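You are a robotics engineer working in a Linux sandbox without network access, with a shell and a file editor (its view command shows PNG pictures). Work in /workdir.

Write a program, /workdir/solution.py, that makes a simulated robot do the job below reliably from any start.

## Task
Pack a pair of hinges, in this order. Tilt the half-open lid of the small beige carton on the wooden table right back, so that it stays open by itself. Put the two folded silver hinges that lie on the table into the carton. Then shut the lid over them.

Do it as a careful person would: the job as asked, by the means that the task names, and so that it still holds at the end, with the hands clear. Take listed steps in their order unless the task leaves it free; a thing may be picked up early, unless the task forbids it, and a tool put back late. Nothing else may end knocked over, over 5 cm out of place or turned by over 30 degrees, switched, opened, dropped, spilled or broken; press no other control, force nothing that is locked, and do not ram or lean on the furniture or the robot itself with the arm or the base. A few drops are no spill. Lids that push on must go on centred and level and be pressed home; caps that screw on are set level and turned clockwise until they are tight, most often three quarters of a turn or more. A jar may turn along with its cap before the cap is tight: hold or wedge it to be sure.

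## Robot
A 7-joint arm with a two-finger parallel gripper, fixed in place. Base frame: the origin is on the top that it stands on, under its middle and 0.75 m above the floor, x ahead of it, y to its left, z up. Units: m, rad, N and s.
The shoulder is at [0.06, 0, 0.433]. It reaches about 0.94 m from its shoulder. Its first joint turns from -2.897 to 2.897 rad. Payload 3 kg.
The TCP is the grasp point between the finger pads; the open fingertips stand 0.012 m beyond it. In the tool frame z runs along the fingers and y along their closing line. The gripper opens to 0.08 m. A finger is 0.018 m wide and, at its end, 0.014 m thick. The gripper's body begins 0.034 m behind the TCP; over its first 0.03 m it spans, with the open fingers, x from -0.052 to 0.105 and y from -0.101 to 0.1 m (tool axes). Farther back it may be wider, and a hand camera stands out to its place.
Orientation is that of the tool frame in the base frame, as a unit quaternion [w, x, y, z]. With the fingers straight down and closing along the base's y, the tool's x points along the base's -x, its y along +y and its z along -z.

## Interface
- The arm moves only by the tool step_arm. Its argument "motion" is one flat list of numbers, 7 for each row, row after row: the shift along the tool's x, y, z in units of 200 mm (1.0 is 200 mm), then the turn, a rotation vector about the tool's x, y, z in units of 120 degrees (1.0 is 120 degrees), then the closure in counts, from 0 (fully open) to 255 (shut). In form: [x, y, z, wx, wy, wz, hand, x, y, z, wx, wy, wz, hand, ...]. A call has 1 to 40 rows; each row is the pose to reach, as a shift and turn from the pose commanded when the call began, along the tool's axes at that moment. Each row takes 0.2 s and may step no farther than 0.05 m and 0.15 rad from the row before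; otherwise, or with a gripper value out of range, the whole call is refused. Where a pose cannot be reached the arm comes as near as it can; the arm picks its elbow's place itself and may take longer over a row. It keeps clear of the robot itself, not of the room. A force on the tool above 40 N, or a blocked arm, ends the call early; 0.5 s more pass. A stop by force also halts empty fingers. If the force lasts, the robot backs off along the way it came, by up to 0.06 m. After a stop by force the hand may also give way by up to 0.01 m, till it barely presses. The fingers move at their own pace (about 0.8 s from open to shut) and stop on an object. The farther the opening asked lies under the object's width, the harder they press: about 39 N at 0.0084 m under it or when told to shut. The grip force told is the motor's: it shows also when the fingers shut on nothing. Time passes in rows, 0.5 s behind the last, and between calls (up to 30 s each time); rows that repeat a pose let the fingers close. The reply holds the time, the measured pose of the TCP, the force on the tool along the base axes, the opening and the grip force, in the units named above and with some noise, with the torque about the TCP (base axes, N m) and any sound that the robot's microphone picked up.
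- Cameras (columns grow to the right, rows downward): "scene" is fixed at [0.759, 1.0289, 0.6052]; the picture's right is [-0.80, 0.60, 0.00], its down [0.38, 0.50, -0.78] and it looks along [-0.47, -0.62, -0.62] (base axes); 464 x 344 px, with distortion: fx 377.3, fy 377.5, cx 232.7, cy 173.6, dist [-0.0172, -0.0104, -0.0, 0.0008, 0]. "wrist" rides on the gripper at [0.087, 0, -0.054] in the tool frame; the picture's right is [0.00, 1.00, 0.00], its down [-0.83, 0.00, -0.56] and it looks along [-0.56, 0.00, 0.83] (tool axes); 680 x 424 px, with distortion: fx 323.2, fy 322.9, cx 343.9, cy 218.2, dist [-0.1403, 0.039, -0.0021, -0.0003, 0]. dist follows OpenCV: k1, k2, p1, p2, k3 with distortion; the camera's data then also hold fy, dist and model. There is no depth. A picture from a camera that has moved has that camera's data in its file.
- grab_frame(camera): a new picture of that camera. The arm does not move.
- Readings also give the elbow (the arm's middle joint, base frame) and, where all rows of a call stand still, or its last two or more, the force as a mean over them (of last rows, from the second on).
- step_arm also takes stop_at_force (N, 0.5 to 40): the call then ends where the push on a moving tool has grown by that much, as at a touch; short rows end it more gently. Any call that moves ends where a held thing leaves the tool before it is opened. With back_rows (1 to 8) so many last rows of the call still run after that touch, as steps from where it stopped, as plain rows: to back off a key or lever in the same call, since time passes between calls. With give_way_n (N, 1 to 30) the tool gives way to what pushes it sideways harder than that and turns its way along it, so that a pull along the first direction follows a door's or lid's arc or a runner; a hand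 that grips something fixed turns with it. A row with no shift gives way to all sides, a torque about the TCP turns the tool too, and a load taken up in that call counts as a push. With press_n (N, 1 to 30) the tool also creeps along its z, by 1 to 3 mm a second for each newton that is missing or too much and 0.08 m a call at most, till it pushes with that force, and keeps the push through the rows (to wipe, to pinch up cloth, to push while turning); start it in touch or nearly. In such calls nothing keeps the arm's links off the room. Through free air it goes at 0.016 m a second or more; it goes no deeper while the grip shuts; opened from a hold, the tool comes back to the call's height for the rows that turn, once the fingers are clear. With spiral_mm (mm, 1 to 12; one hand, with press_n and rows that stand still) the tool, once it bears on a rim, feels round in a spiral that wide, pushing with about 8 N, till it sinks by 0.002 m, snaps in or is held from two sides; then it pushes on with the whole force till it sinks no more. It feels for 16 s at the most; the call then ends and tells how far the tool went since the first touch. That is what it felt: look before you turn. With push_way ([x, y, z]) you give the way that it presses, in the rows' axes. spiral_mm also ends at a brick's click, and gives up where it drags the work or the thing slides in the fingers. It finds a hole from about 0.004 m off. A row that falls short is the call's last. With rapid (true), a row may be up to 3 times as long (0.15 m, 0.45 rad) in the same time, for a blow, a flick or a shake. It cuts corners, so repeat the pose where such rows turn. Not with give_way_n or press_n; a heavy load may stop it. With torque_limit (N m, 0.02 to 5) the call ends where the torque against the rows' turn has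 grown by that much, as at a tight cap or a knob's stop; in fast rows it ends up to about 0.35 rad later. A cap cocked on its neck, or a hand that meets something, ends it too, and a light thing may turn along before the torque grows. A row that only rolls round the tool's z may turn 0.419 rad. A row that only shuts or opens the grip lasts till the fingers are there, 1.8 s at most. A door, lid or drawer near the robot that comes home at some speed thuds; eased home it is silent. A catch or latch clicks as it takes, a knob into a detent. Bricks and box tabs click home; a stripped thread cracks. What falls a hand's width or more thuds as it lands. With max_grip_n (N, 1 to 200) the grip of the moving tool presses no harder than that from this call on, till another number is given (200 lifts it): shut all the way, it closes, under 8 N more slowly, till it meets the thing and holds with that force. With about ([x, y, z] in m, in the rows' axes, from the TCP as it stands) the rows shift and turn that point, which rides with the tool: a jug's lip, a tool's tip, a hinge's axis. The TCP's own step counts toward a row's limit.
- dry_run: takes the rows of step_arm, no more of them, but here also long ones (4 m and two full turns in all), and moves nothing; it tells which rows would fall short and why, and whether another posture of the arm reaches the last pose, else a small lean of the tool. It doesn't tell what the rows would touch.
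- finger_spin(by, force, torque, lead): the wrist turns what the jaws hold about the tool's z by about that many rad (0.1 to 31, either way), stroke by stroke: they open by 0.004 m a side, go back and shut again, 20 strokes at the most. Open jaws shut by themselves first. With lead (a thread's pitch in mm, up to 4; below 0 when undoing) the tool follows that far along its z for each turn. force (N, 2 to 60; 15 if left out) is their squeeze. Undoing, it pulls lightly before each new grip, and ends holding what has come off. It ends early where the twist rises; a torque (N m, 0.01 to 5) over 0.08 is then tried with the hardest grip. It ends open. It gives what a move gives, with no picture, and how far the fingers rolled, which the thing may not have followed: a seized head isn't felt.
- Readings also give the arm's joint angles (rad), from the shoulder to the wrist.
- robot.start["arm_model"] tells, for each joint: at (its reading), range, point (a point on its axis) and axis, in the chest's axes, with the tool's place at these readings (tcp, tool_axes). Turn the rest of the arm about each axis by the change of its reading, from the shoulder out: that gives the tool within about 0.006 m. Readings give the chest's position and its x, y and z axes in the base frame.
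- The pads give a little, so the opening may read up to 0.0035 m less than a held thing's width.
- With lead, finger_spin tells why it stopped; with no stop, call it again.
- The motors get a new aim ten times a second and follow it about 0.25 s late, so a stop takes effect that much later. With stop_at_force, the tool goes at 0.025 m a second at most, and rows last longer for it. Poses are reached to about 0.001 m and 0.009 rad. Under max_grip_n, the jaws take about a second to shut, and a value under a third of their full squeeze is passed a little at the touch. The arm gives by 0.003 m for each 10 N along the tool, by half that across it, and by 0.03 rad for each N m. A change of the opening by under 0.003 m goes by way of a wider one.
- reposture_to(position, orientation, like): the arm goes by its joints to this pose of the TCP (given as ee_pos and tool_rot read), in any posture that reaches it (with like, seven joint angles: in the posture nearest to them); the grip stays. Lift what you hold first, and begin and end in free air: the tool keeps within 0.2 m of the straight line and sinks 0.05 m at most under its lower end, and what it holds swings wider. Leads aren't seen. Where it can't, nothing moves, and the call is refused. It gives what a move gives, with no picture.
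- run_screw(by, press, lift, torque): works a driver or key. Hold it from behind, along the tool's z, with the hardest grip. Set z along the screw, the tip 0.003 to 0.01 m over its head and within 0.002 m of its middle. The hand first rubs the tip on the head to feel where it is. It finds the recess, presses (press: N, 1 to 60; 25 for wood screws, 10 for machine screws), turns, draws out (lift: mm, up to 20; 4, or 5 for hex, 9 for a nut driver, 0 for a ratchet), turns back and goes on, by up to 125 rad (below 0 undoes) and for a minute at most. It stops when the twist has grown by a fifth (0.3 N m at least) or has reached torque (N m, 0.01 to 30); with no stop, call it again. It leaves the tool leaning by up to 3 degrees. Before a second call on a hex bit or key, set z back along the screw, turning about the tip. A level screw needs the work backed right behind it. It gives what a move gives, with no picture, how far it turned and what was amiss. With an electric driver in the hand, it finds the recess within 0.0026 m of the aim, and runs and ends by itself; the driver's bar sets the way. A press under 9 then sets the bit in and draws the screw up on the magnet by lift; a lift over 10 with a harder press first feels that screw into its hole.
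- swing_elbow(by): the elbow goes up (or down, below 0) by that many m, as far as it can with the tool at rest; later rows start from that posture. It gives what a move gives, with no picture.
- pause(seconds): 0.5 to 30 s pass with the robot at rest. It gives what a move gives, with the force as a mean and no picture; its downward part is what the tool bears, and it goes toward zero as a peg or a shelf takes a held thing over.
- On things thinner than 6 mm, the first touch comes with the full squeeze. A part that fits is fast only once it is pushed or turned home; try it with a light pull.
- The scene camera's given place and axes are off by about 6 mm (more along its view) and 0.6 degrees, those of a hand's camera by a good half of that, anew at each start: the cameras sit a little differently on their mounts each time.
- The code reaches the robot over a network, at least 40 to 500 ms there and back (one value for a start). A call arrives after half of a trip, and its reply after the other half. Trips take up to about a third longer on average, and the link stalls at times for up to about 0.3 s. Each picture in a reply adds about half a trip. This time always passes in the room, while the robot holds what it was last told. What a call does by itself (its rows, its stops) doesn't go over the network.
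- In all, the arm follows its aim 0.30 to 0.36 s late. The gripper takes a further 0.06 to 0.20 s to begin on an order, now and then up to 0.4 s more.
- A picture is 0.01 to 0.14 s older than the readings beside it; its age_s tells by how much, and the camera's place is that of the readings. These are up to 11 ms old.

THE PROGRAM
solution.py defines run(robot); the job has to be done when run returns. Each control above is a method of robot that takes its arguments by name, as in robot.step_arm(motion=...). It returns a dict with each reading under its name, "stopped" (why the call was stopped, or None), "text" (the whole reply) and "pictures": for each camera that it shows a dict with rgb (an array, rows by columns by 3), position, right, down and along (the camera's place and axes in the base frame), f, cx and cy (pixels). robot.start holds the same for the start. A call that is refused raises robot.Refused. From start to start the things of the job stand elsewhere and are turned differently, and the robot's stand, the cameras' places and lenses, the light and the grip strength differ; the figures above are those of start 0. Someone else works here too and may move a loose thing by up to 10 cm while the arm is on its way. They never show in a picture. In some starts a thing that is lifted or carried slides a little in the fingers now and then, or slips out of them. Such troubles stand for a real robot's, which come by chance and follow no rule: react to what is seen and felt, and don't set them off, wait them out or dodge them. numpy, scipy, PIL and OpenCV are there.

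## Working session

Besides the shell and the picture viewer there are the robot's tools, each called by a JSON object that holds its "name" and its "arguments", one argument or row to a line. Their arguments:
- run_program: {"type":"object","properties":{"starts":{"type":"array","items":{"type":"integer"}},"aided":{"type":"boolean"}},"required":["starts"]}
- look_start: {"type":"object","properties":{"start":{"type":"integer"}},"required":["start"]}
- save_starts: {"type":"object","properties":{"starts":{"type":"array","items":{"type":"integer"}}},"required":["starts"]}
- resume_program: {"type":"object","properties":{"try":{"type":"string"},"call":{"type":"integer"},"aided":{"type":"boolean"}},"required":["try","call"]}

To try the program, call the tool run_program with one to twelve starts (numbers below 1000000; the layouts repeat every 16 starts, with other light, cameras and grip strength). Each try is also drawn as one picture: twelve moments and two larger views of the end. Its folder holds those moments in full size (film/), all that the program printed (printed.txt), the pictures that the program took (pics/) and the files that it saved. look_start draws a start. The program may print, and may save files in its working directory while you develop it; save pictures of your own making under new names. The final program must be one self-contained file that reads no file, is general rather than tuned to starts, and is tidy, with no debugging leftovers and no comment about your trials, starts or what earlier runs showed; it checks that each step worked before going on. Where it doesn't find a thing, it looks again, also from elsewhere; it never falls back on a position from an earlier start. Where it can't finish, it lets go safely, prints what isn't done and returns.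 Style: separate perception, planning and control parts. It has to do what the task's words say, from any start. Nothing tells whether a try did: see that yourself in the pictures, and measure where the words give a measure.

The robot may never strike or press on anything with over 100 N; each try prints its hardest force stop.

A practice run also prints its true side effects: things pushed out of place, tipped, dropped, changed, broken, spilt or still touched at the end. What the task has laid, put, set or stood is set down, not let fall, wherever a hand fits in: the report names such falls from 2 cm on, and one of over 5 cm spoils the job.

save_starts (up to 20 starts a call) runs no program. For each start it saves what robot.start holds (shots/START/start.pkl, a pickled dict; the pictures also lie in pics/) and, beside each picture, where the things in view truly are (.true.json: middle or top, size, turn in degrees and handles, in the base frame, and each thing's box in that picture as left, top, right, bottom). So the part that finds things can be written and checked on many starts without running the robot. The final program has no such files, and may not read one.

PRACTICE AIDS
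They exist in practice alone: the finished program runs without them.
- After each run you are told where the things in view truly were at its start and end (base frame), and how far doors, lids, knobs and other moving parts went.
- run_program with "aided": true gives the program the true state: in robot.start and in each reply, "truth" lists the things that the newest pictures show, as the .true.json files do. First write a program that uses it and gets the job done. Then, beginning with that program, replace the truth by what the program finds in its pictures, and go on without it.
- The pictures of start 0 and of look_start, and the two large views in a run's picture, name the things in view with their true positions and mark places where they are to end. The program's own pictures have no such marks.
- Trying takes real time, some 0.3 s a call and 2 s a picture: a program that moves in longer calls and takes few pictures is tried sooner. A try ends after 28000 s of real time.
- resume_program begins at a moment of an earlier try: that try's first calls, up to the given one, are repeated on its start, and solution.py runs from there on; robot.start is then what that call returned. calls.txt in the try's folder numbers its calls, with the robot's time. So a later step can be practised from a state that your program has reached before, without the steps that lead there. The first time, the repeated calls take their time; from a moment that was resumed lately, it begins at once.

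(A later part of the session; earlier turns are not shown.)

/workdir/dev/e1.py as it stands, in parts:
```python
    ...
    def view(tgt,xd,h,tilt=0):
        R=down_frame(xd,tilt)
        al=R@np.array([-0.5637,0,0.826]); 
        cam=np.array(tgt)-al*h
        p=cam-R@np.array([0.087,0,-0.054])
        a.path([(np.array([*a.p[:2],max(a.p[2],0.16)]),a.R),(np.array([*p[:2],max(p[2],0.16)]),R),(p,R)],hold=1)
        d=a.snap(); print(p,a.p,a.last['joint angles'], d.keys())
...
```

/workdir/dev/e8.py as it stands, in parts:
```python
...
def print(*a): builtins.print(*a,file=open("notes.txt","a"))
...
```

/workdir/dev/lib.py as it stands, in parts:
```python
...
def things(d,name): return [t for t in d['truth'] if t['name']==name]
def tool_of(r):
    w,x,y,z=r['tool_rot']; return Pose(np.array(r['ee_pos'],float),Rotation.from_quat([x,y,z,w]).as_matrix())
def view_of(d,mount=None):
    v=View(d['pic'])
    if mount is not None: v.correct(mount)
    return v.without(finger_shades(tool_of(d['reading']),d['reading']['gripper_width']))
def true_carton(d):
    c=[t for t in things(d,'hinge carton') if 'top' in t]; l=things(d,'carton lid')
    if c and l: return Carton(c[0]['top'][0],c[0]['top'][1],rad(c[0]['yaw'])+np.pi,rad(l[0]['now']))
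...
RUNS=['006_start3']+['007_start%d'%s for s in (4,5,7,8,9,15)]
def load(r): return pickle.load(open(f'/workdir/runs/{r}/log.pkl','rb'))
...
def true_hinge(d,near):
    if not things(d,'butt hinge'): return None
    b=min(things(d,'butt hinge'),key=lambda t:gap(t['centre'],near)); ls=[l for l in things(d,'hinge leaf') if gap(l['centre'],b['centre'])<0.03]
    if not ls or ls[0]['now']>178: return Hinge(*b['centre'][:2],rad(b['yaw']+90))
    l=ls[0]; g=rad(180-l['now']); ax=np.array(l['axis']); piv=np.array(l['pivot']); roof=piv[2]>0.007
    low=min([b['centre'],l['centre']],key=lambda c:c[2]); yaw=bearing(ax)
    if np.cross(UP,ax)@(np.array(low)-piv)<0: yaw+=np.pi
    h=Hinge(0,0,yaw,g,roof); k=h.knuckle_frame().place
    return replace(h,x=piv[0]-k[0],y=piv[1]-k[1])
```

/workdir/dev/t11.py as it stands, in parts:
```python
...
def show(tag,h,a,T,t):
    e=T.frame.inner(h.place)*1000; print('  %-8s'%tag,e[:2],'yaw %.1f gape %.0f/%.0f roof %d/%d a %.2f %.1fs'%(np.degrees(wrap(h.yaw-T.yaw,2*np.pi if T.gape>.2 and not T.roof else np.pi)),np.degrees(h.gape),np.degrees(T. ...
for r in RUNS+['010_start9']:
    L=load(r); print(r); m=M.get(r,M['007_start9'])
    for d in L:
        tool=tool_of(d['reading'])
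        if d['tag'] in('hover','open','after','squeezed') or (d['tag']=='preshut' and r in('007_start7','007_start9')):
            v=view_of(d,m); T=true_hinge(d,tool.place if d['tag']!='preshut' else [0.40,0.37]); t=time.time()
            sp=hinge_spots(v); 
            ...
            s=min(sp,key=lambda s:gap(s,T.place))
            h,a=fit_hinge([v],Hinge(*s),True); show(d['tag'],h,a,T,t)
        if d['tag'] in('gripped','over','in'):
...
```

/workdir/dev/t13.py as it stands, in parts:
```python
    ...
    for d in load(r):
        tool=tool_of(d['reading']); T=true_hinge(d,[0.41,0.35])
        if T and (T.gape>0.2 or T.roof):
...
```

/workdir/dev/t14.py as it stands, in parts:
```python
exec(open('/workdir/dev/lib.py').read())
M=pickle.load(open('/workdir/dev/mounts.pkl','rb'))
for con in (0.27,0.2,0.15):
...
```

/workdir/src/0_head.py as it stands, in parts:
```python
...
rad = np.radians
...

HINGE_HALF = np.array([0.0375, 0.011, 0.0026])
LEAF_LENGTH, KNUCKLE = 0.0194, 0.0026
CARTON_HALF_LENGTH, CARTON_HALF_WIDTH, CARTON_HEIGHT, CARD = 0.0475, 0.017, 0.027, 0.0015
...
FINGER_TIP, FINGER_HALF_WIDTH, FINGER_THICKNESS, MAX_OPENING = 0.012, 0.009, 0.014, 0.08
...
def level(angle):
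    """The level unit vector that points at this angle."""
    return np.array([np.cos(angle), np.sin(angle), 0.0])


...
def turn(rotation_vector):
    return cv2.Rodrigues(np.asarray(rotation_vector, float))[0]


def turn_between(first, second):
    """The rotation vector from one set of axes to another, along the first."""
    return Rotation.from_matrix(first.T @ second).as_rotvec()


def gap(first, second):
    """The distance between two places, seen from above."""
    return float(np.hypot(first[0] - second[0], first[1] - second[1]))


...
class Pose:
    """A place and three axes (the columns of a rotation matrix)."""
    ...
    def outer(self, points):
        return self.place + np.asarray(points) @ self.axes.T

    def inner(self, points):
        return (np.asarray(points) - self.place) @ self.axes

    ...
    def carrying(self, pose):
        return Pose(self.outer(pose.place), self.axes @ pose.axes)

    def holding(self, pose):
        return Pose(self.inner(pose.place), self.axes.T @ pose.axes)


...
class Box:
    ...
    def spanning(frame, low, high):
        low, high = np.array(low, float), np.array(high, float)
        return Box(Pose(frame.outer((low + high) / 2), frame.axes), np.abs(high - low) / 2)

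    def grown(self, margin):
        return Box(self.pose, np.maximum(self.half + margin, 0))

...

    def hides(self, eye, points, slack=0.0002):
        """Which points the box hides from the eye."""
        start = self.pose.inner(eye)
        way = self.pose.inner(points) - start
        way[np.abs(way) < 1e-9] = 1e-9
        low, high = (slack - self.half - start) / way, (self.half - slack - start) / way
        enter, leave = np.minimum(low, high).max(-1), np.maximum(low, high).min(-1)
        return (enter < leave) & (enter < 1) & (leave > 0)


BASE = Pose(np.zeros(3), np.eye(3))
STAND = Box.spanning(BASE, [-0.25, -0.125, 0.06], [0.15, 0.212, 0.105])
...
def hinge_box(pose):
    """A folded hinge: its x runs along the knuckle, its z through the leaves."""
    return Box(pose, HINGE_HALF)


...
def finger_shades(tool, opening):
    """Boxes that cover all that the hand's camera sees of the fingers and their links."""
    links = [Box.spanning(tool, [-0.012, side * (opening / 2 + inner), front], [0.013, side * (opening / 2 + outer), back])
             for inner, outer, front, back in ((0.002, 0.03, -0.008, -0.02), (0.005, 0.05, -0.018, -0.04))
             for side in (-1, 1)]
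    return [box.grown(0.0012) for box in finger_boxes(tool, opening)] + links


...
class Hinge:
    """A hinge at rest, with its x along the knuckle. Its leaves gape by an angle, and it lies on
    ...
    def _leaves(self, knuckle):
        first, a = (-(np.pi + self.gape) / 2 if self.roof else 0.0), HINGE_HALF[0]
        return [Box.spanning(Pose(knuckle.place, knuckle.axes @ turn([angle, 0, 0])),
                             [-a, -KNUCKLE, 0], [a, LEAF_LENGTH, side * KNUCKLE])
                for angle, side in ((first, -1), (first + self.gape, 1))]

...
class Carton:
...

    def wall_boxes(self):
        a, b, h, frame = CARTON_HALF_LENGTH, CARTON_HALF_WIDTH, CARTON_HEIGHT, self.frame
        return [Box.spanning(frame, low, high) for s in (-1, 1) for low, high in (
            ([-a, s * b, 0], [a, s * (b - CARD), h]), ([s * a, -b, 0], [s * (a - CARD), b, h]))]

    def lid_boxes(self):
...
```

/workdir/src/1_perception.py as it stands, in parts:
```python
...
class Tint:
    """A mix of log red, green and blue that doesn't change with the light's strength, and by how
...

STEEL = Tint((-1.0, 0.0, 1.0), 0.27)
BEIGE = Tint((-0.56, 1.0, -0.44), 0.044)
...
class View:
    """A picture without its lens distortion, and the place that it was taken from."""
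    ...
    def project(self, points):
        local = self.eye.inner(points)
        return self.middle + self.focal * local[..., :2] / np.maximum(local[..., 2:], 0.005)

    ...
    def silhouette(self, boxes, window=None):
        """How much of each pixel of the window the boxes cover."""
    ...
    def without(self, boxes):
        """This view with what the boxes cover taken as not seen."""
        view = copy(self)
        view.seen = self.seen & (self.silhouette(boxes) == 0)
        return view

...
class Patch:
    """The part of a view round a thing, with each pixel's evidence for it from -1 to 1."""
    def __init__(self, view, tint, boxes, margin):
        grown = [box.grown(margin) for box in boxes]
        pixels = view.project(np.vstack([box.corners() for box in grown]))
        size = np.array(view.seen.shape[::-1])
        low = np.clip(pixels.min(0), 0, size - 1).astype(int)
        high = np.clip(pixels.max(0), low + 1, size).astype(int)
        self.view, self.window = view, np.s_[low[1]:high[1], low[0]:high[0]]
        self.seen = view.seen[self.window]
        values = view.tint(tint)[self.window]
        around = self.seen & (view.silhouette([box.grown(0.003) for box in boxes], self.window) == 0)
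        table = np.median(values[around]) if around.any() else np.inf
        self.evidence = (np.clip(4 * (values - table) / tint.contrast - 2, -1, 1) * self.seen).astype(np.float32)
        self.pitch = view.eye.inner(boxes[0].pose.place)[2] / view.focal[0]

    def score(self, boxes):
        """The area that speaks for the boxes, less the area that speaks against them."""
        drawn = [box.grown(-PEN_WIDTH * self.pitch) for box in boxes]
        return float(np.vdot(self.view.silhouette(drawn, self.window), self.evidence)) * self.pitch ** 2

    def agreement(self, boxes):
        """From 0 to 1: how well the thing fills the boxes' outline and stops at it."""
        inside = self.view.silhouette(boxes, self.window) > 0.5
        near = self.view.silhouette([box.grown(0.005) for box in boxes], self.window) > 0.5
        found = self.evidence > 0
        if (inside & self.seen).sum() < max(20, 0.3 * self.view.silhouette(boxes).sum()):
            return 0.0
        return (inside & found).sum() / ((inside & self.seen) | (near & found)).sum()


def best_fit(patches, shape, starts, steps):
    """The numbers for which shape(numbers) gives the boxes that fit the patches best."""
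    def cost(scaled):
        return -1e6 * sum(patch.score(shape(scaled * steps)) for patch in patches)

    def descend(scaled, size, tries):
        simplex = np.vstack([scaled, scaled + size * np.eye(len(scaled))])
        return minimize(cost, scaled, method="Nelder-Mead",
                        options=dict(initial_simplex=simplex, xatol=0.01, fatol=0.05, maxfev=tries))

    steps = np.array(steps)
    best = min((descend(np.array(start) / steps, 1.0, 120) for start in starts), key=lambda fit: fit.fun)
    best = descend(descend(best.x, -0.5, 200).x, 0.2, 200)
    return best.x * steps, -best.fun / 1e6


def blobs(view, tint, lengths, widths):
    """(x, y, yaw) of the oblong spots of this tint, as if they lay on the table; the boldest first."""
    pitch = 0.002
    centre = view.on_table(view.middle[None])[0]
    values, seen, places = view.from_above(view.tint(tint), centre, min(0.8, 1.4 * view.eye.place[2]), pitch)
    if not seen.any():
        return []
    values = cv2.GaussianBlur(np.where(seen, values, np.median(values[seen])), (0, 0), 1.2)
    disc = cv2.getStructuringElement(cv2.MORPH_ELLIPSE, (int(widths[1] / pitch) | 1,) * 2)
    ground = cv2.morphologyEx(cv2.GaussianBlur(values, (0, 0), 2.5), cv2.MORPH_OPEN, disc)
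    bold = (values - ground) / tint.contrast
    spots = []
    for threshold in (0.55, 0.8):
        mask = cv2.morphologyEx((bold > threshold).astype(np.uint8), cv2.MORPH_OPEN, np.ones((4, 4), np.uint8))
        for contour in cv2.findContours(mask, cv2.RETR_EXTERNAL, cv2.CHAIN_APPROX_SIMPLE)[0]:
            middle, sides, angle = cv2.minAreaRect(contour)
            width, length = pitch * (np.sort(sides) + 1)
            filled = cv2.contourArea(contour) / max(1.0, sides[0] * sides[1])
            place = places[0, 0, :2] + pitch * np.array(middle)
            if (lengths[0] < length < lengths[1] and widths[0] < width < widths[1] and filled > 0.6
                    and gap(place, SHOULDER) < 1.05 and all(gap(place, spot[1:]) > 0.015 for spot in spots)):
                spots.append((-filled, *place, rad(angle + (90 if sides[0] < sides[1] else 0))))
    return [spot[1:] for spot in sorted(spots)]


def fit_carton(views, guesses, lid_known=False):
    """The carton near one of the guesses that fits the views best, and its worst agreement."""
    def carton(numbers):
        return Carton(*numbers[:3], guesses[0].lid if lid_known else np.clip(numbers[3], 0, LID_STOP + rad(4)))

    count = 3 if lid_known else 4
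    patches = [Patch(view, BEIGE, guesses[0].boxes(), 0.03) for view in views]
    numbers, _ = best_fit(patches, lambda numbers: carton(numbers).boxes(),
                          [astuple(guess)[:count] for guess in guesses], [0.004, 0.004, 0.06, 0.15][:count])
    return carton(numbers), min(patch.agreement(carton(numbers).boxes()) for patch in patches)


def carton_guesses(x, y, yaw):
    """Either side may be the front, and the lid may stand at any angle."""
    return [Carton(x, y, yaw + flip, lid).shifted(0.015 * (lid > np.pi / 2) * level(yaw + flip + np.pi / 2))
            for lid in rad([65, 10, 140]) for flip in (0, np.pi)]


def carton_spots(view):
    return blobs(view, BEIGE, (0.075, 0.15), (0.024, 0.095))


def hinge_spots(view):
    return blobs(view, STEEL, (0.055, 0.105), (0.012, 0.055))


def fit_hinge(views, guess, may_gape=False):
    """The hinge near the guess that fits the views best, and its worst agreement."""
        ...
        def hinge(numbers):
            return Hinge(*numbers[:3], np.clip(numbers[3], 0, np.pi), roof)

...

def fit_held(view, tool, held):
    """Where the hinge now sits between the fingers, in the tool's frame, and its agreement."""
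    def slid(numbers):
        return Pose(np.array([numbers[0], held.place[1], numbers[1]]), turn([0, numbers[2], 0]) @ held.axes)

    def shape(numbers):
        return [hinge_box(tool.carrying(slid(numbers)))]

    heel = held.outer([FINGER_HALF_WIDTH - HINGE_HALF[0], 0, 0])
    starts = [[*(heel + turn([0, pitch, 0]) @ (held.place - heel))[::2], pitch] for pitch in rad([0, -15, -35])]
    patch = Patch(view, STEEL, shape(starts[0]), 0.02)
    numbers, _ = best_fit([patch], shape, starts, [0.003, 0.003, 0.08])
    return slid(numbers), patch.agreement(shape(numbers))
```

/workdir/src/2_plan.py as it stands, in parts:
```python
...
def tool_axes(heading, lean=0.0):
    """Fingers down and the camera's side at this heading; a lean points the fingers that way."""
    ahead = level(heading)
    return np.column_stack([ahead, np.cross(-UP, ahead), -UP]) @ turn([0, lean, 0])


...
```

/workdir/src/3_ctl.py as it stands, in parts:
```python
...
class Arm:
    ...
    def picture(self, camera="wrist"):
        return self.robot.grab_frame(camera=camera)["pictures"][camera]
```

```bash
cd /workdir && python - <<'E'
s=open('/workdir/src/0_head.py').read()
s=s.replace("HINGE_HALF = np.array([0.0375, 0.011, 0.0026])","HINGE_HALF = np.array([0.0375, 0.0104, 0.0026])")
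s=s.replace("[-a, -KNUCKLE, 0], [a, LEAF_LENGTH, side * KNUCKLE])","[-a, LEAF_LENGTH - 2 * b, 0], [a, LEAF_LENGTH, side * KNUCKLE])")
s=s.replace("first, a = (-(np.pi + self.gape) / 2 if self.roof else 0.0), HINGE_HALF[0]","first, (a, b, _) = (-(np.pi + self.gape) / 2 if self.roof else 0.0), HINGE_HALF")
open('/workdir/src/0_head.py','w').write(s)
s=open('/workdir/src/1_perception.py').read()
s=s.replace("STEEL = Tint((-1.0, 0.0, 1.0), 0.27)","STEEL = Tint((-1.0, 0.0, 1.0), 0.2)")
a=s.index('def fit_held')
s=s[:a]+'''def fit_held(view, tool, held):
    """Where the hinge now sits between the fingers, in the tool's frame, and its agreement.
    It may have slid along the pads and tipped about its heel."""
    heel = held.outer([FINGER_HALF_WIDTH - HINGE_HALF[0], 0, 0])

    def slid(numbers):
        rotation = turn([0, *numbers[3:]])
        return Pose(heel + numbers[:3] + rotation @ (held.place - heel), rotation @ held.axes)

    def shape(numbers):
        return [hinge_box(tool.carrying(slid(numbers))).grown(np.array([0, -0.0003, 0]))]

    patch = Patch(view.without(finger_shades(tool, 0.0)), STEEL, shape(np.zeros(5)), 0.02)
    starts = [[0, 0, 0, pitch, 0] for pitch in rad([0, -15, -35])]
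    numbers, _ = best_fit([patch], shape, starts, [0.004, 0.001, 0.002, 0.1, 0.02], stiffness=8.0)
    return slid(numbers), patch.agreement(shape(numbers))
'''
s=s.replace('''def best_fit(patches, shape, starts, steps):
    """The numbers for which shape(numbers) gives the boxes that fit the patches best."""
    def cost(scaled):
        return -1e6 * sum(patch.score(shape(scaled * steps)) for patch in patches)
''','''def best_fit(patches, shape, starts, steps, stiffness=0.0):
    """The numbers for which shape(numbers) gives the boxes that fit the patches best, and their score
    in square millimetres. The stiffness draws the numbers toward zero."""
    def cost(scaled):
        return stiffness * np.linalg.norm(scaled) - 1e6 * sum(patch.score(shape(scaled * steps)) for patch in patches)
''').replace("return best.x * steps, -best.fun / 1e6","return best.x * steps, -best.fun")
open('/workdir/src/1_perception.py','w').write(s)
s=open('/workdir/dev/t11.py').read()
s=s.replace("h,a=fit_hinge([v],Hinge(*s),True); show(d['tag'],h,a,T,t)","a0=fit_hinge([v],Hinge(*s))[1]; h,a=fit_hinge([v],Hinge(*s),True); show(d['tag']+' %.2f'%a0,h,a,T,t)\n            if d['tag']=='open':\n                if last is not None: h,a=fit_hinge([last,v],Hinge(*s),True); show('both',h,a,T,t); last=None\n                else: last=v")
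s=s.replace("L=load(r);","last=None; L=load(r);").replace("'hover','open','after','squeezed'","'hover','open','after','dropped'").replace("[0.40,0.37]","[0.41,0.35]")
open('/workdir/dev/t11.py','w').write(s)
E
python dev/t11.py
```

```text
006_start3
  hover 0.95 [0.69 0.2 ] yaw -0.1 gape 0/0 roof 0/0 a 0.95 0.9s
    gripped toe [ 1.78 -0.32 -1.02] pitch 0.2 a 0.96 0.2s
    over    toe [ 1.53  0.32 -1.62] pitch 0.8 a 0.97 0.2s
    in      toe [-13.    -0.34  -0.12] pitch 0.8 a 0.97 0.2s
  hover 0.96 [-0.52  1.8 ] yaw 0.4 gape 0/0 roof 0/0 a 0.96 0.7s
    gripped toe [ 0.64  1.46 -1.45] pitch -0.2 a 0.97 0.2s
    over    toe [18.06  2.09 15.79] pitch -17.7 a 0.85 0.2s
    in      toe [-3.72  1.56 -0.33] pitch -0.5 a 0.97 0.2s
007_start4
  hover 0.94 [0.85 1.29] yaw 0.0 gape 0/0 roof 0/0 a 0.94 0.7s
    gripped toe [-0.24  0.99  2.45] pitch -2.3 a 0.97 0.2s
    over    toe [-0.81 -0.22  4.81] pitch -3.6 a 0.95 0.2s
    in      toe [-4.01  0.18  4.78] pitch -2.3 a 0.96 0.2s
  hover 0.97 [-0.78 -0.4 ] yaw 0.5 gape 0/0 roof 0/0 a 0.97 0.8s
    gripped toe [ 0.23  0.42 -2.22] pitch 1.4 a 0.97 0.2s
    over    toe [17.86 -1.11 25.01] pitch -26.0 a 0.86 0.3s
    in      toe [-5.04 -1.13 -0.49] pitch -0.3 a 0.96 0.2s
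007_start5
  hover 0.97 [-1.36  1.47] yaw 0.4 gape 0/0 roof 0/0 a 0.97 0.7s
    gripped toe [-1.48 -1.21 -3.58] pitch 2.4 a 0.97 0.3s
    over    toe [-0.52 -1.54 -1.61] pitch 0.6 a 0.97 0.2s
    in      toe [-15.49  -1.86   0.63] pitch 0.9 a 0.97 0.3s
007_start7
  hover 0.97 [ 1.09 -0.13] yaw -0.3 gape 0/0 roof 0/0 a 0.97 0.7s
    gripped toe [-0.26 -0.03 -2.05] pitch 1.4 a 0.97 0.2s
  hover 0.97 [0.65 0.5 ] yaw 0.4 gape 0/0 roof 0/0 a 0.97 0.7s
    gripped toe [-0.56 -0.01 -1.98] pitch 1.4 a 0.97 0.2s
    over    toe [-0.24  1.68  2.45] pitch -2.2 a 0.89 0.2s
    in      toe [-1.91  2.28  3.37] pitch -1.9 a 0.96 0.2s
  preshut 0.91 [-0.59  0.88] yaw 0.7 gape 0/0 roof 0/0 a 0.91 0.7s
007_start8
  hover 0.97 [-1.13  0.5 ] yaw 0.3 gape 0/0 roof 0/0 a 0.97 0.7s
    gripped toe [ 1.87  0.07 -3.24] pitch 1.3 a 0.97 0.2s
007_start9
  hover 0.97 [-0.06  1.79] yaw 0.2 gape 0/0 roof 0/0 a 0.97 0.7s
    gripped toe [ 1.3   1.19 -2.58] pitch 1.1 a 0.97 0.2s
  preshut 0.85 [0.8  4.31] yaw 0.5 gape 66/54 roof 0/0 a 0.90 0.7s
007_start15
  hover 0.95 [-0.67  0.3 ] yaw -0.1 gape 0/0 roof 0/0 a 0.95 0.8s
    gripped toe [ 1.61  0.51 -1.22] pitch 0.5 a 0.96 0.2s
    over    toe [-0.37  1.81  2.04] pitch -2.1 a 0.97 0.2s
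    in      toe [-15.28   2.31   4.73] pitch -1.8 a 0.96 0.2s
  hover 0.96 [ 0.52 -0.23] yaw 0.2 gape 0/0 roof 0/0 a 0.96 0.6s
    gripped toe [-0.51 -0.55 -1.28] pitch 0.9 a 0.97 0.2s
    over    toe [16.11  1.24 20.99] pitch -22.4 a 0.84 0.2s
    in      toe [-8.17  0.37  0.42] pitch 0.1 a 0.97 0.2s
010_start9
  dropped 0.76 [-0.12 -0.13] yaw 0.2 gape 81/87 roof 1/1 a 0.89 0.9s
  open 0.74 [-0.07  0.45] yaw -0.0 gape 82/87 roof 1/1 a 0.89 1.1s
  open 0.78 [ 0.46 -0.45] yaw -0.0 gape 83/87 roof 1/1 a 0.91 0.7s
  both     [ 0.26 -0.08] yaw -0.0 gape 84/87 roof 1/1 a 0.89 2.3s
  after 0.93 [0.44 1.31] yaw 0.1 gape 0/0 roof 0/0 a 0.93 1.0s
  dropped 0.85 [-0.91  2.36] yaw 0.2 gape 79/0 roof 0/0 a 0.89 0.6s
  dropped 0.90 [-0.36  0.49] yaw 0.5 gape 0/0 roof 0/0 a 0.90 0.6s
  dropped 0.96 [0.58 1.08] yaw 0.1 gape 0/0 roof 0/0 a 0.96 0.6s
  dropped 0.88 [-0.27  0.94] yaw 0.2 gape 0/0 roof 0/0 a 0.88 0.6s
  dropped 0.96 [-0.8   0.38] yaw 0.1 gape 0/0 roof 0/0 a 0.96 0.9s
  dropped 0.91 [0.91 1.31] yaw 0.0 gape 0/23 roof 0/0 a 0.91 0.7s
  open 0.92 [1.21 1.96] yaw -0.1 gape 0/23 roof 0/0 a 0.92 0.7s
  open 0.89 [ 0.1  -0.42] yaw 0.3 gape 0/23 roof 0/0 a 0.89 0.7s
  both     [-1.65  0.77] yaw 0.2 gape 41/23 roof 1/0 a 0.91 2.3s
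  after 0.89 [0.13 0.54] yaw 0.6 gape 0/2 roof 0/0 a 0.89 0.9s
  dropped 0.90 [-0.72  1.1 ] yaw 0.1 gape 0/5 roof 0/0 a 0.90 0.7s
  dropped 0.91 [-0.36  0.56] yaw 0.2 gape 0/0 roof 0/0 a 0.91 0.6s
  dropped 0.95 [-0.16  0.04] yaw -0.2 gape 0/0 roof 0/0 a 0.95 0.7s
  dropped 0.90 [-0.44  0.29] yaw 1.3 gape 0/0 roof 0/0 a 0.90 0.7s
  dropped 0.97 [-0.4   0.75] yaw 0.8 gape 0/0 roof 0/0 a 0.97 0.7s
  dropped 0.95 [-0.3   0.34] yaw 0.1 gape 0/0 roof 0/0 a 0.95 0.6s
  dropped 0.96 [-0.35  0.21] yaw 0.1 gape 0/0 roof 0/0 a 0.96 0.6s
  dropped 0.91 [0.67 1.46] yaw -0.1 gape 0/0 roof 0/0 a 0.91 0.6s
  dropped 0.86 [-0.04  2.05] yaw -0.3 gape 0/0 roof 0/0 a 0.86 0.5s
```

```bash
cd /workdir && python - <<'E'
s=open('/workdir/src/1_perception.py').read()
a=s.index('def fit_held')
s=s[:a]+'''class Markings:
    """The holes, joints and rim of a hinge in the fingers, by which it is followed while it is carried."""

    def __init__(self, view, tool, held):
        self.held = held
        self.heel = held.outer([FINGER_HALF_WIDTH - HINGE_HALF[0], 0, 0])
        along, across = np.meshgrid(np.arange(-0.016, 0.0385, 0.0006), np.arange(-0.0115, 0.0116, 0.0006))
        self.points = np.stack([along, across, np.full_like(along, -KNUCKLE)], -1)
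        self.pattern = self._read(self._contours(view), view, tool, np.zeros(5))

    @staticmethod
    def _contours(view):
        shade = view.colour.mean(-1)
        slope = np.hypot(cv2.Sobel(shade, cv2.CV_32F, 1, 0), cv2.Sobel(shade, cv2.CV_32F, 0, 1))
        return cv2.GaussianBlur(np.minimum(slope, 0.5), (0, 0), 1.5)

    def _slid(self, numbers):
        rotation = turn([0, *numbers[3:]])
        return Pose(self.heel + numbers[:3] + rotation @ (self.held.place - self.heel), rotation @ self.held.axes)

    def _read(self, contours, view, tool, numbers):
        pixels = view.project(tool.carrying(self._slid(numbers)).outer(self.points)).astype(np.float32)
        values = cv2.remap(contours, pixels, None, cv2.INTER_LINEAR)
        values -= values.mean(1, keepdims=True) / 2 + values.mean() / 2
        return values / (np.linalg.norm(values) + 1e-9)

    def follow(self, view, tool):
        """Where the hinge now sits in the tool's frame, slid along the pads or tipped about its heel,
        and how alike it looks, from 0 to 1."""
        contours, steps = self._contours(view), np.array([0.002, 0.0007, 0.002, 0.05, 0.015])

        def cost(scaled):
            likeness = np.vdot(self._read(contours, view, tool, scaled * steps), self.pattern)
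            return 0.004 * np.linalg.norm(scaled) - likeness

        grid = [np.array([x, 0, z, pitch, 0.0]) for x in range(-6, 7) for z in (-2, 0, 2) for pitch in range(-16, 5)]
        best = min((descend(cost, start, 0.7, 300) for start in sorted(grid, key=cost)[:6]), key=lambda fit: fit.fun)
        return self._slid(best.x * steps), -best.fun


def steel_on(view, carton):
    """How many square metres of steel show through the carton's mouth, and how many on the rest of it."""
    patch = Patch(view, STEEL, carton.boxes(), 0.02)
    mouth = view.silhouette([carton.mouth().grown(0.0005)], patch.window) > 0.5
    rest = (view.silhouette(carton.boxes(), patch.window) > 0.5) & ~mouth
    steel = cv2.morphologyEx((patch.evidence > 0).astype(np.uint8), cv2.MORPH_OPEN, np.ones((3, 3), np.uint8)) > 0
    return (steel & mouth).sum() * patch.pitch ** 2, (steel & rest).sum() * patch.pitch ** 2


def bare_table(view, hinge):
    """A test of whether a box lies over bare table, as the view shows it round the hinge."""
    bare = view.seen.copy()
    for tint in (STEEL, BEIGE):
        table = Patch(view, tint, hinge.boxes(), 0.02).table
        bare &= np.abs(cv2.GaussianBlur(view.tint(tint), (0, 0), 2) - table) < 0.55 * tint.contrast
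    bare |= view.silhouette([box.grown(0.004) for box in hinge.boxes()]) > 0

    def is_bare(box):
        corners = view.project(box.corners())
        return (corners > 0).all() and (corners < bare.shape[::-1]).all() and bare[view.silhouette([box]) > 0].mean() > 0.97

    return is_bare
'''
a=s.index('def best_fit'); b=s.index('def blobs')
s=s[:a]+'''def descend(cost, start, size, tries):
    simplex = np.vstack([start, start + size * np.eye(len(start))])
    return minimize(cost, start, method="Nelder-Mead",
                    options=dict(initial_simplex=simplex, xatol=0.02, fatol=np.inf, maxfev=tries))


def best_fit(patches, shape, starts, steps):
    """The numbers for which shape(numbers) gives the boxes that fit the patches best, and their score."""
    def cost(scaled):
        boxes = shape(scaled * steps)
        return -sum(patch.score(boxes) for patch in patches)

    steps = np.array(steps)
    best = min((descend(cost, np.array(start) / steps, 1.0, 120) for start in starts), key=lambda fit: fit.fun)
    best = descend(cost, descend(cost, best.x, -0.5, 200).x, 0.2, 200)
    return best.x * steps, -best.fun


'''+s[b:]
s=s.replace('''        table = np.median(values[around]) if around.any() else np.inf
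        self.evidence = (np.clip(4 * (values - table) / tint.contrast - 2, -1, 1) * self.seen).astype(np.float32)''','''        self.table = np.median(values[around]) if around.any() else values.max()
        self.evidence = np.clip(4 * (values - self.table) / tint.contrast - 2, -1, 1).astype(np.float32) * self.seen''')
s=s.replace('''    def agreement(self, boxes):
        """From 0 to 1: how well the thing fills the boxes' outline and stops at it."""''','''    def agreement(self, boxes, holes=()):
        """From 0 to 1: how well the thing fills the boxes' outline, but for the holes, and stops at it."""''')
s=s.replace('''        found = self.evidence > 0
        if (inside & self.seen).sum() < max(20, 0.3 * self.view.silhouette(boxes).sum()):
            return 0.0
        return (inside & found).sum() / ((inside & self.seen) | (near & found)).sum()''','''        counted = self.seen & (self.view.silhouette(holes, self.window) < 0.5)
        found = counted & (self.evidence > 0)
        if (inside & self.seen).sum() < 0.3 * self.view.silhouette(boxes).sum() or (inside & counted).sum() < 20:
            return 0.0
        return (inside & found).sum() / ((inside & counted) | (near & found)).sum()''')
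s=s.replace('''    return carton(numbers), min(patch.agreement(carton(numbers).boxes()) for patch in patches)''','''    best = carton(numbers)
    holes = [best.mouth()] if best.lid > rad(100) else []
    return best, min(patch.agreement(best.boxes(), holes) for patch in patches)''')
open('/workdir/src/1_perception.py','w').write(s)
s=open('/workdir/src/0_head.py').read()
s=s.replace('''    def wall_boxes(self):
        a, b, h, frame = CARTON_HALF_LENGTH, CARTON_HALF_WIDTH, CARTON_HEIGHT, self.frame
        return [Box.spanning(frame, low, high) for s in (-1, 1) for low, high in (
            ([-a, s * b, 0], [a, s * (b - CARD), h]), ([s * a, -b, 0], [s * (a - CARD), b, h]))]
''','''    def mouth(self):
        a, b = CARTON_HALF_LENGTH - CARD, CARTON_HALF_WIDTH - CARD
        return Box.spanning(self.frame, [-a, -b, CARTON_HEIGHT], [a, b, CARTON_HEIGHT])
''')
a=s.index('    def hides'); b=s.index('BASE = Pose')
s=s[:a].rstrip()+'\n\n\n'+s[b:]
open('/workdir/src/0_head.py','w').write(s)
E
cat > dev/t15.py <<'E'
exec(open('/workdir/dev/lib.py').read())
import json
M=pickle.load(open('/workdir/dev/mounts.pkl','rb'))
def report(v,cs,hs):
    t=time.time(); out='C:'
    for s in carton_spots(v):
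        c,a=fit_carton([v],carton_guesses(*s)[:2],True); d=min(gap(c.place,x) for x in cs) if cs else 9; out+=' %s%.2f'%('*' if d<0.04 else '',a)
    out+='  H(%d):'%len(hs)
    for s in hinge_spots(v):
        h,a=fit_hinge([v],Hinge(*s)); d=min(gap(h.place,x) for x in hs) if hs else 9; out+=' %s%.2f'%('*' if d<0.04 else '',a)
    return out+'  %.1fs'%(time.time()-t)
for k in range(16):
    S=pickle.load(open(f'/workdir/shots/{k}/start.pkl','rb')); T=json.load(open(glob.glob(f'/workdir/shots/{k}/pics/*scene*.true.json')[0]))
    T=T if isinstance(T,list) else T.get('things',T); d=dict(truth=T)
    print(k,report(View(S['pictures']['scene']),[t.get('centre') or t['top'] for t in things(d,'hinge carton')],[t['centre'] for t in things(d,'butt hinge')]))
for r in RUNS:
    d=load(r)[0]; print(r,report(view_of(d),[t.get('centre') or t['top'] for t in things(d,'hinge carton')],[t['centre'] for t in things(d,'butt hinge')]))
print(sorted({(t['name'],str(t.get('size'))) for r in RUNS for d in load(r) for t in d['truth']}))
for r in RUNS:
    for d in load(r):
        v=view_of(d,M[r]); tool=tool_of(d['reading'])
        if d['tag']=='gripped':
            h,a=fit_hinge([v],true_hinge(d,tool.place)); yaw=h.yaw if level(h.yaw)@tool.axes[:,0]>0 else h.yaw+np.pi
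            held=tool.holding(Pose(h.frame.place,tool_axes(yaw))); mk=Markings(v,tool,held); print(r,'gripped a %.2f'%a,held.place*1000,end=' ')
        if d['tag'] in('over','low','in'):
            t=time.time(); h,a=mk.follow(v,tool); toe=np.array([.0375,0,0]); print('\n     ',d['tag'],(held.inner(h.outer(toe))-toe)*1000,'%.1f like %.2f %.1fs'%(np.degrees(turn_between(held.axes,h.axes)[1]),a,time.time()-t),end='')
        if d['tag'] in('placed','opened') and true_carton(d): c,a=fit_carton([v],[true_carton(d)],True); print('\n     ',d['tag'],'a %.2f'%a,np.array(steel_on(v,c))*1e6)
E
python dev/t15.py
```

```text
0 C: *0.79 0.60 0.85 0.84  H(2): *0.87 *0.88 0.70  1.0s
1 C: 0.31 0.72 0.89  H(2): *0.85 *0.80 0.60 0.59 0.66  0.7s
2 C: *0.91  H(2): *0.87 *0.89  0.5s
3 C: 0.82 *0.95 0.61 0.00 0.59  H(2): *0.84 *0.81 0.77  0.9s
4 C: 0.84 0.82 *0.87 0.89  H(2): *0.82 *0.81 0.67 0.00 0.57 0.69  0.9s
5 C: *0.90 0.79 0.41 0.87  H(2): *0.94 *0.88 0.56 0.49 0.63  1.0s
6 C: *0.82  H(2): *0.90 0.64 0.83 0.64  0.6s
7 C: *0.91 0.36 0.82 0.89 0.77  H(2): *0.88 *0.93 0.55 0.67 0.59  0.9s
8 C: 0.36 0.82 *0.90 0.77 0.83  H(2): *0.92 *0.86 0.67 0.74 0.84  1.3s
9 C: *0.88 0.66 0.37 0.76 0.74 0.85 0.86 0.32 0.79 0.72  H(2): *0.96 *0.93 0.60 0.73 0.77 0.62  2.0s
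10 C: *0.86 0.41  H(2): *0.90 *0.83 0.55  0.8s
11 C: 0.50 0.59 *0.79 0.12 0.77 0.80  H(2): *0.82 *0.83 0.61 0.63  1.1s
12 C: *0.90 0.34 0.77 0.80 0.81 0.89  H(2): *0.87 *0.85 0.00 0.75 0.69 0.51  1.4s
13 C: 0.39 *0.81 0.85 0.54  H(2): *0.88 *0.88  0.9s
14 C:  H(2): *0.83 *0.86 0.69 0.05 0.71 0.51  0.6s
15 C: 0.30 *0.82 0.86  H(2): *0.89 *0.79 0.62  0.8s
006_start3 C: *0.86  H(2): *0.96 *0.96 0.66 0.74 0.57  0.6s
007_start4 C: *0.91  H(2): *0.93 *0.92 0.59 0.59  0.5s
007_start5 C: *0.89  H(2): *0.93 *0.96 0.84 0.60  0.5s
007_start7 C: *0.91  H(2): *0.94 *0.95 0.59  0.5s
007_start8 C: *0.88  H(2): *0.96 *0.91 0.58  0.5s
007_start9 C: *0.89  H(2): *0.95 0.81 0.57  0.6s
007_start15 C: *0.90  H(2): *0.93 0.64 0.68  0.6s
[('bench welder heat dial', 'None'), ('bench welder main switch', 'None'), ('bench welder weld button', 'None'), ('butt hinge', '[0.022, 0.075, 0.005]'), ('carton lid', 'None'), ('hinge carton', '[0.091, 0.031]'), ('hinge carton', '[0.095, 0.034, 0.027]'), ('hinge leaf', 'None'), ('steel flap blank', '[0.066, 0.074, 0.001]'), ('twin electrodes', 'None'), ('welding shuttle', 'None')]

      opened a 0.92 [0. 0.]
006_start3 gripped a 0.96 [28.99  0.04 16.32] 
      over [-0.11  0.46 -0.64] 1.3 like 0.90 1.0s
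      low [-0.2   0.33 -0.29] 0.7 like 0.90 0.9s
      in [-1.39  0.25 -0.88] 3.0 like 0.54 0.9s
      placed a 0.96 [1298.64    0.  ]
006_start3 gripped a 0.97 [27.68  1.45 16.48] 
      over [-0.5  -0.15  0.81] -0.8 like 0.89 0.9s
      low [-0.06  0.09  0.  ] 0.2 like 0.90 0.8s
      in [-2.56 -0.2   0.71] 4.2 like 0.75 0.9s
      placed a 0.95 [1474.46    0.  ]

      opened a 0.94 [1.44 8.05]
007_start4 gripped a 0.94 [25.91  1.06 22.38] 
      over [-0.45 -1.05  0.85] 0.7 like 0.85 0.9s
      low [-0.21 -0.88  0.97] -0.4 like 0.87 0.9s
      in [-2.07 -0.86  7.83] -5.0 like 0.81 0.8s
      placed a 0.94 [1383.04    0.  ]
007_start4 gripped a 0.97 [27.24  0.56 16.52] 
      over [-0.33 -1.69  0.12] 1.1 like 0.85 0.9s
      low [-0.01 -1.02 -0.19] 1.8 like 0.84 0.9s
      in [-3.54 -1.39  2.27] 5.7 like 0.71 1.2s
      placed a 0.94 [1531.05    0.  ]

      opened a 0.95 [0. 0.]
007_start5 gripped a 0.98 [25.4  -1.26 15.97] 
      over [ 1.31 -0.2   0.08] 0.6 like 0.87 0.9s
      low [ 1.17 -0.39 -1.44] 2.0 like 0.88 1.2s
      in [-0.21 -0.18 -1.23] 5.4 like 0.50 0.9s
      placed a 0.97 [1309.62    3.94]

      opened a 0.95 [0. 0.]
007_start7 gripped a 0.97 [26.85  0.21 16.21] 007_start7 gripped a 0.94 [26.44  0.2  19.  ] 
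      over [ 0.33  1.35 -0.17] 1.6 like 0.77 1.4s
      low [0.69 1.56 0.83] 1.2 like 0.76 1.0s
      in [-0.52  1.94  3.67] -1.9 like 0.79 0.9s
      placed a 0.94 [1346.03    0.  ]

      opened a 0.91 [0. 0.]
007_start8 gripped a 0.97 [27.87  0.46 23.09] 
      opened a 0.92 [312.71   7.57]
007_start9 gripped a 0.95 [28.48  1.3  16.2 ] 
      opened a 0.95 [0. 0.]
007_start15 gripped a 0.96 [28.67  0.25 16.7 ] 
      over [-0.76  1.27 -0.62] 1.7 like 0.80 1.1s
      low [-0.88  1.18  0.21] 0.9 like 0.79 1.0s
      in [-1.93  1.65 -0.27] 3.8 like 0.42 1.2s
      placed a 0.95 [1339.77    0.  ]
007_start15 gripped a 0.96 [26.73 -0.48 15.97] 
      over [-0.1   0.73  1.  ] -0.7 like 0.90 0.8s
      low [0.06 0.88 0.58] 0.4 like 0.89 0.8s
      in [-0.46  0.46  1.86] -1.1 like 0.58 1.3s
      placed a 0.96 [1523.74    0.  ]
```

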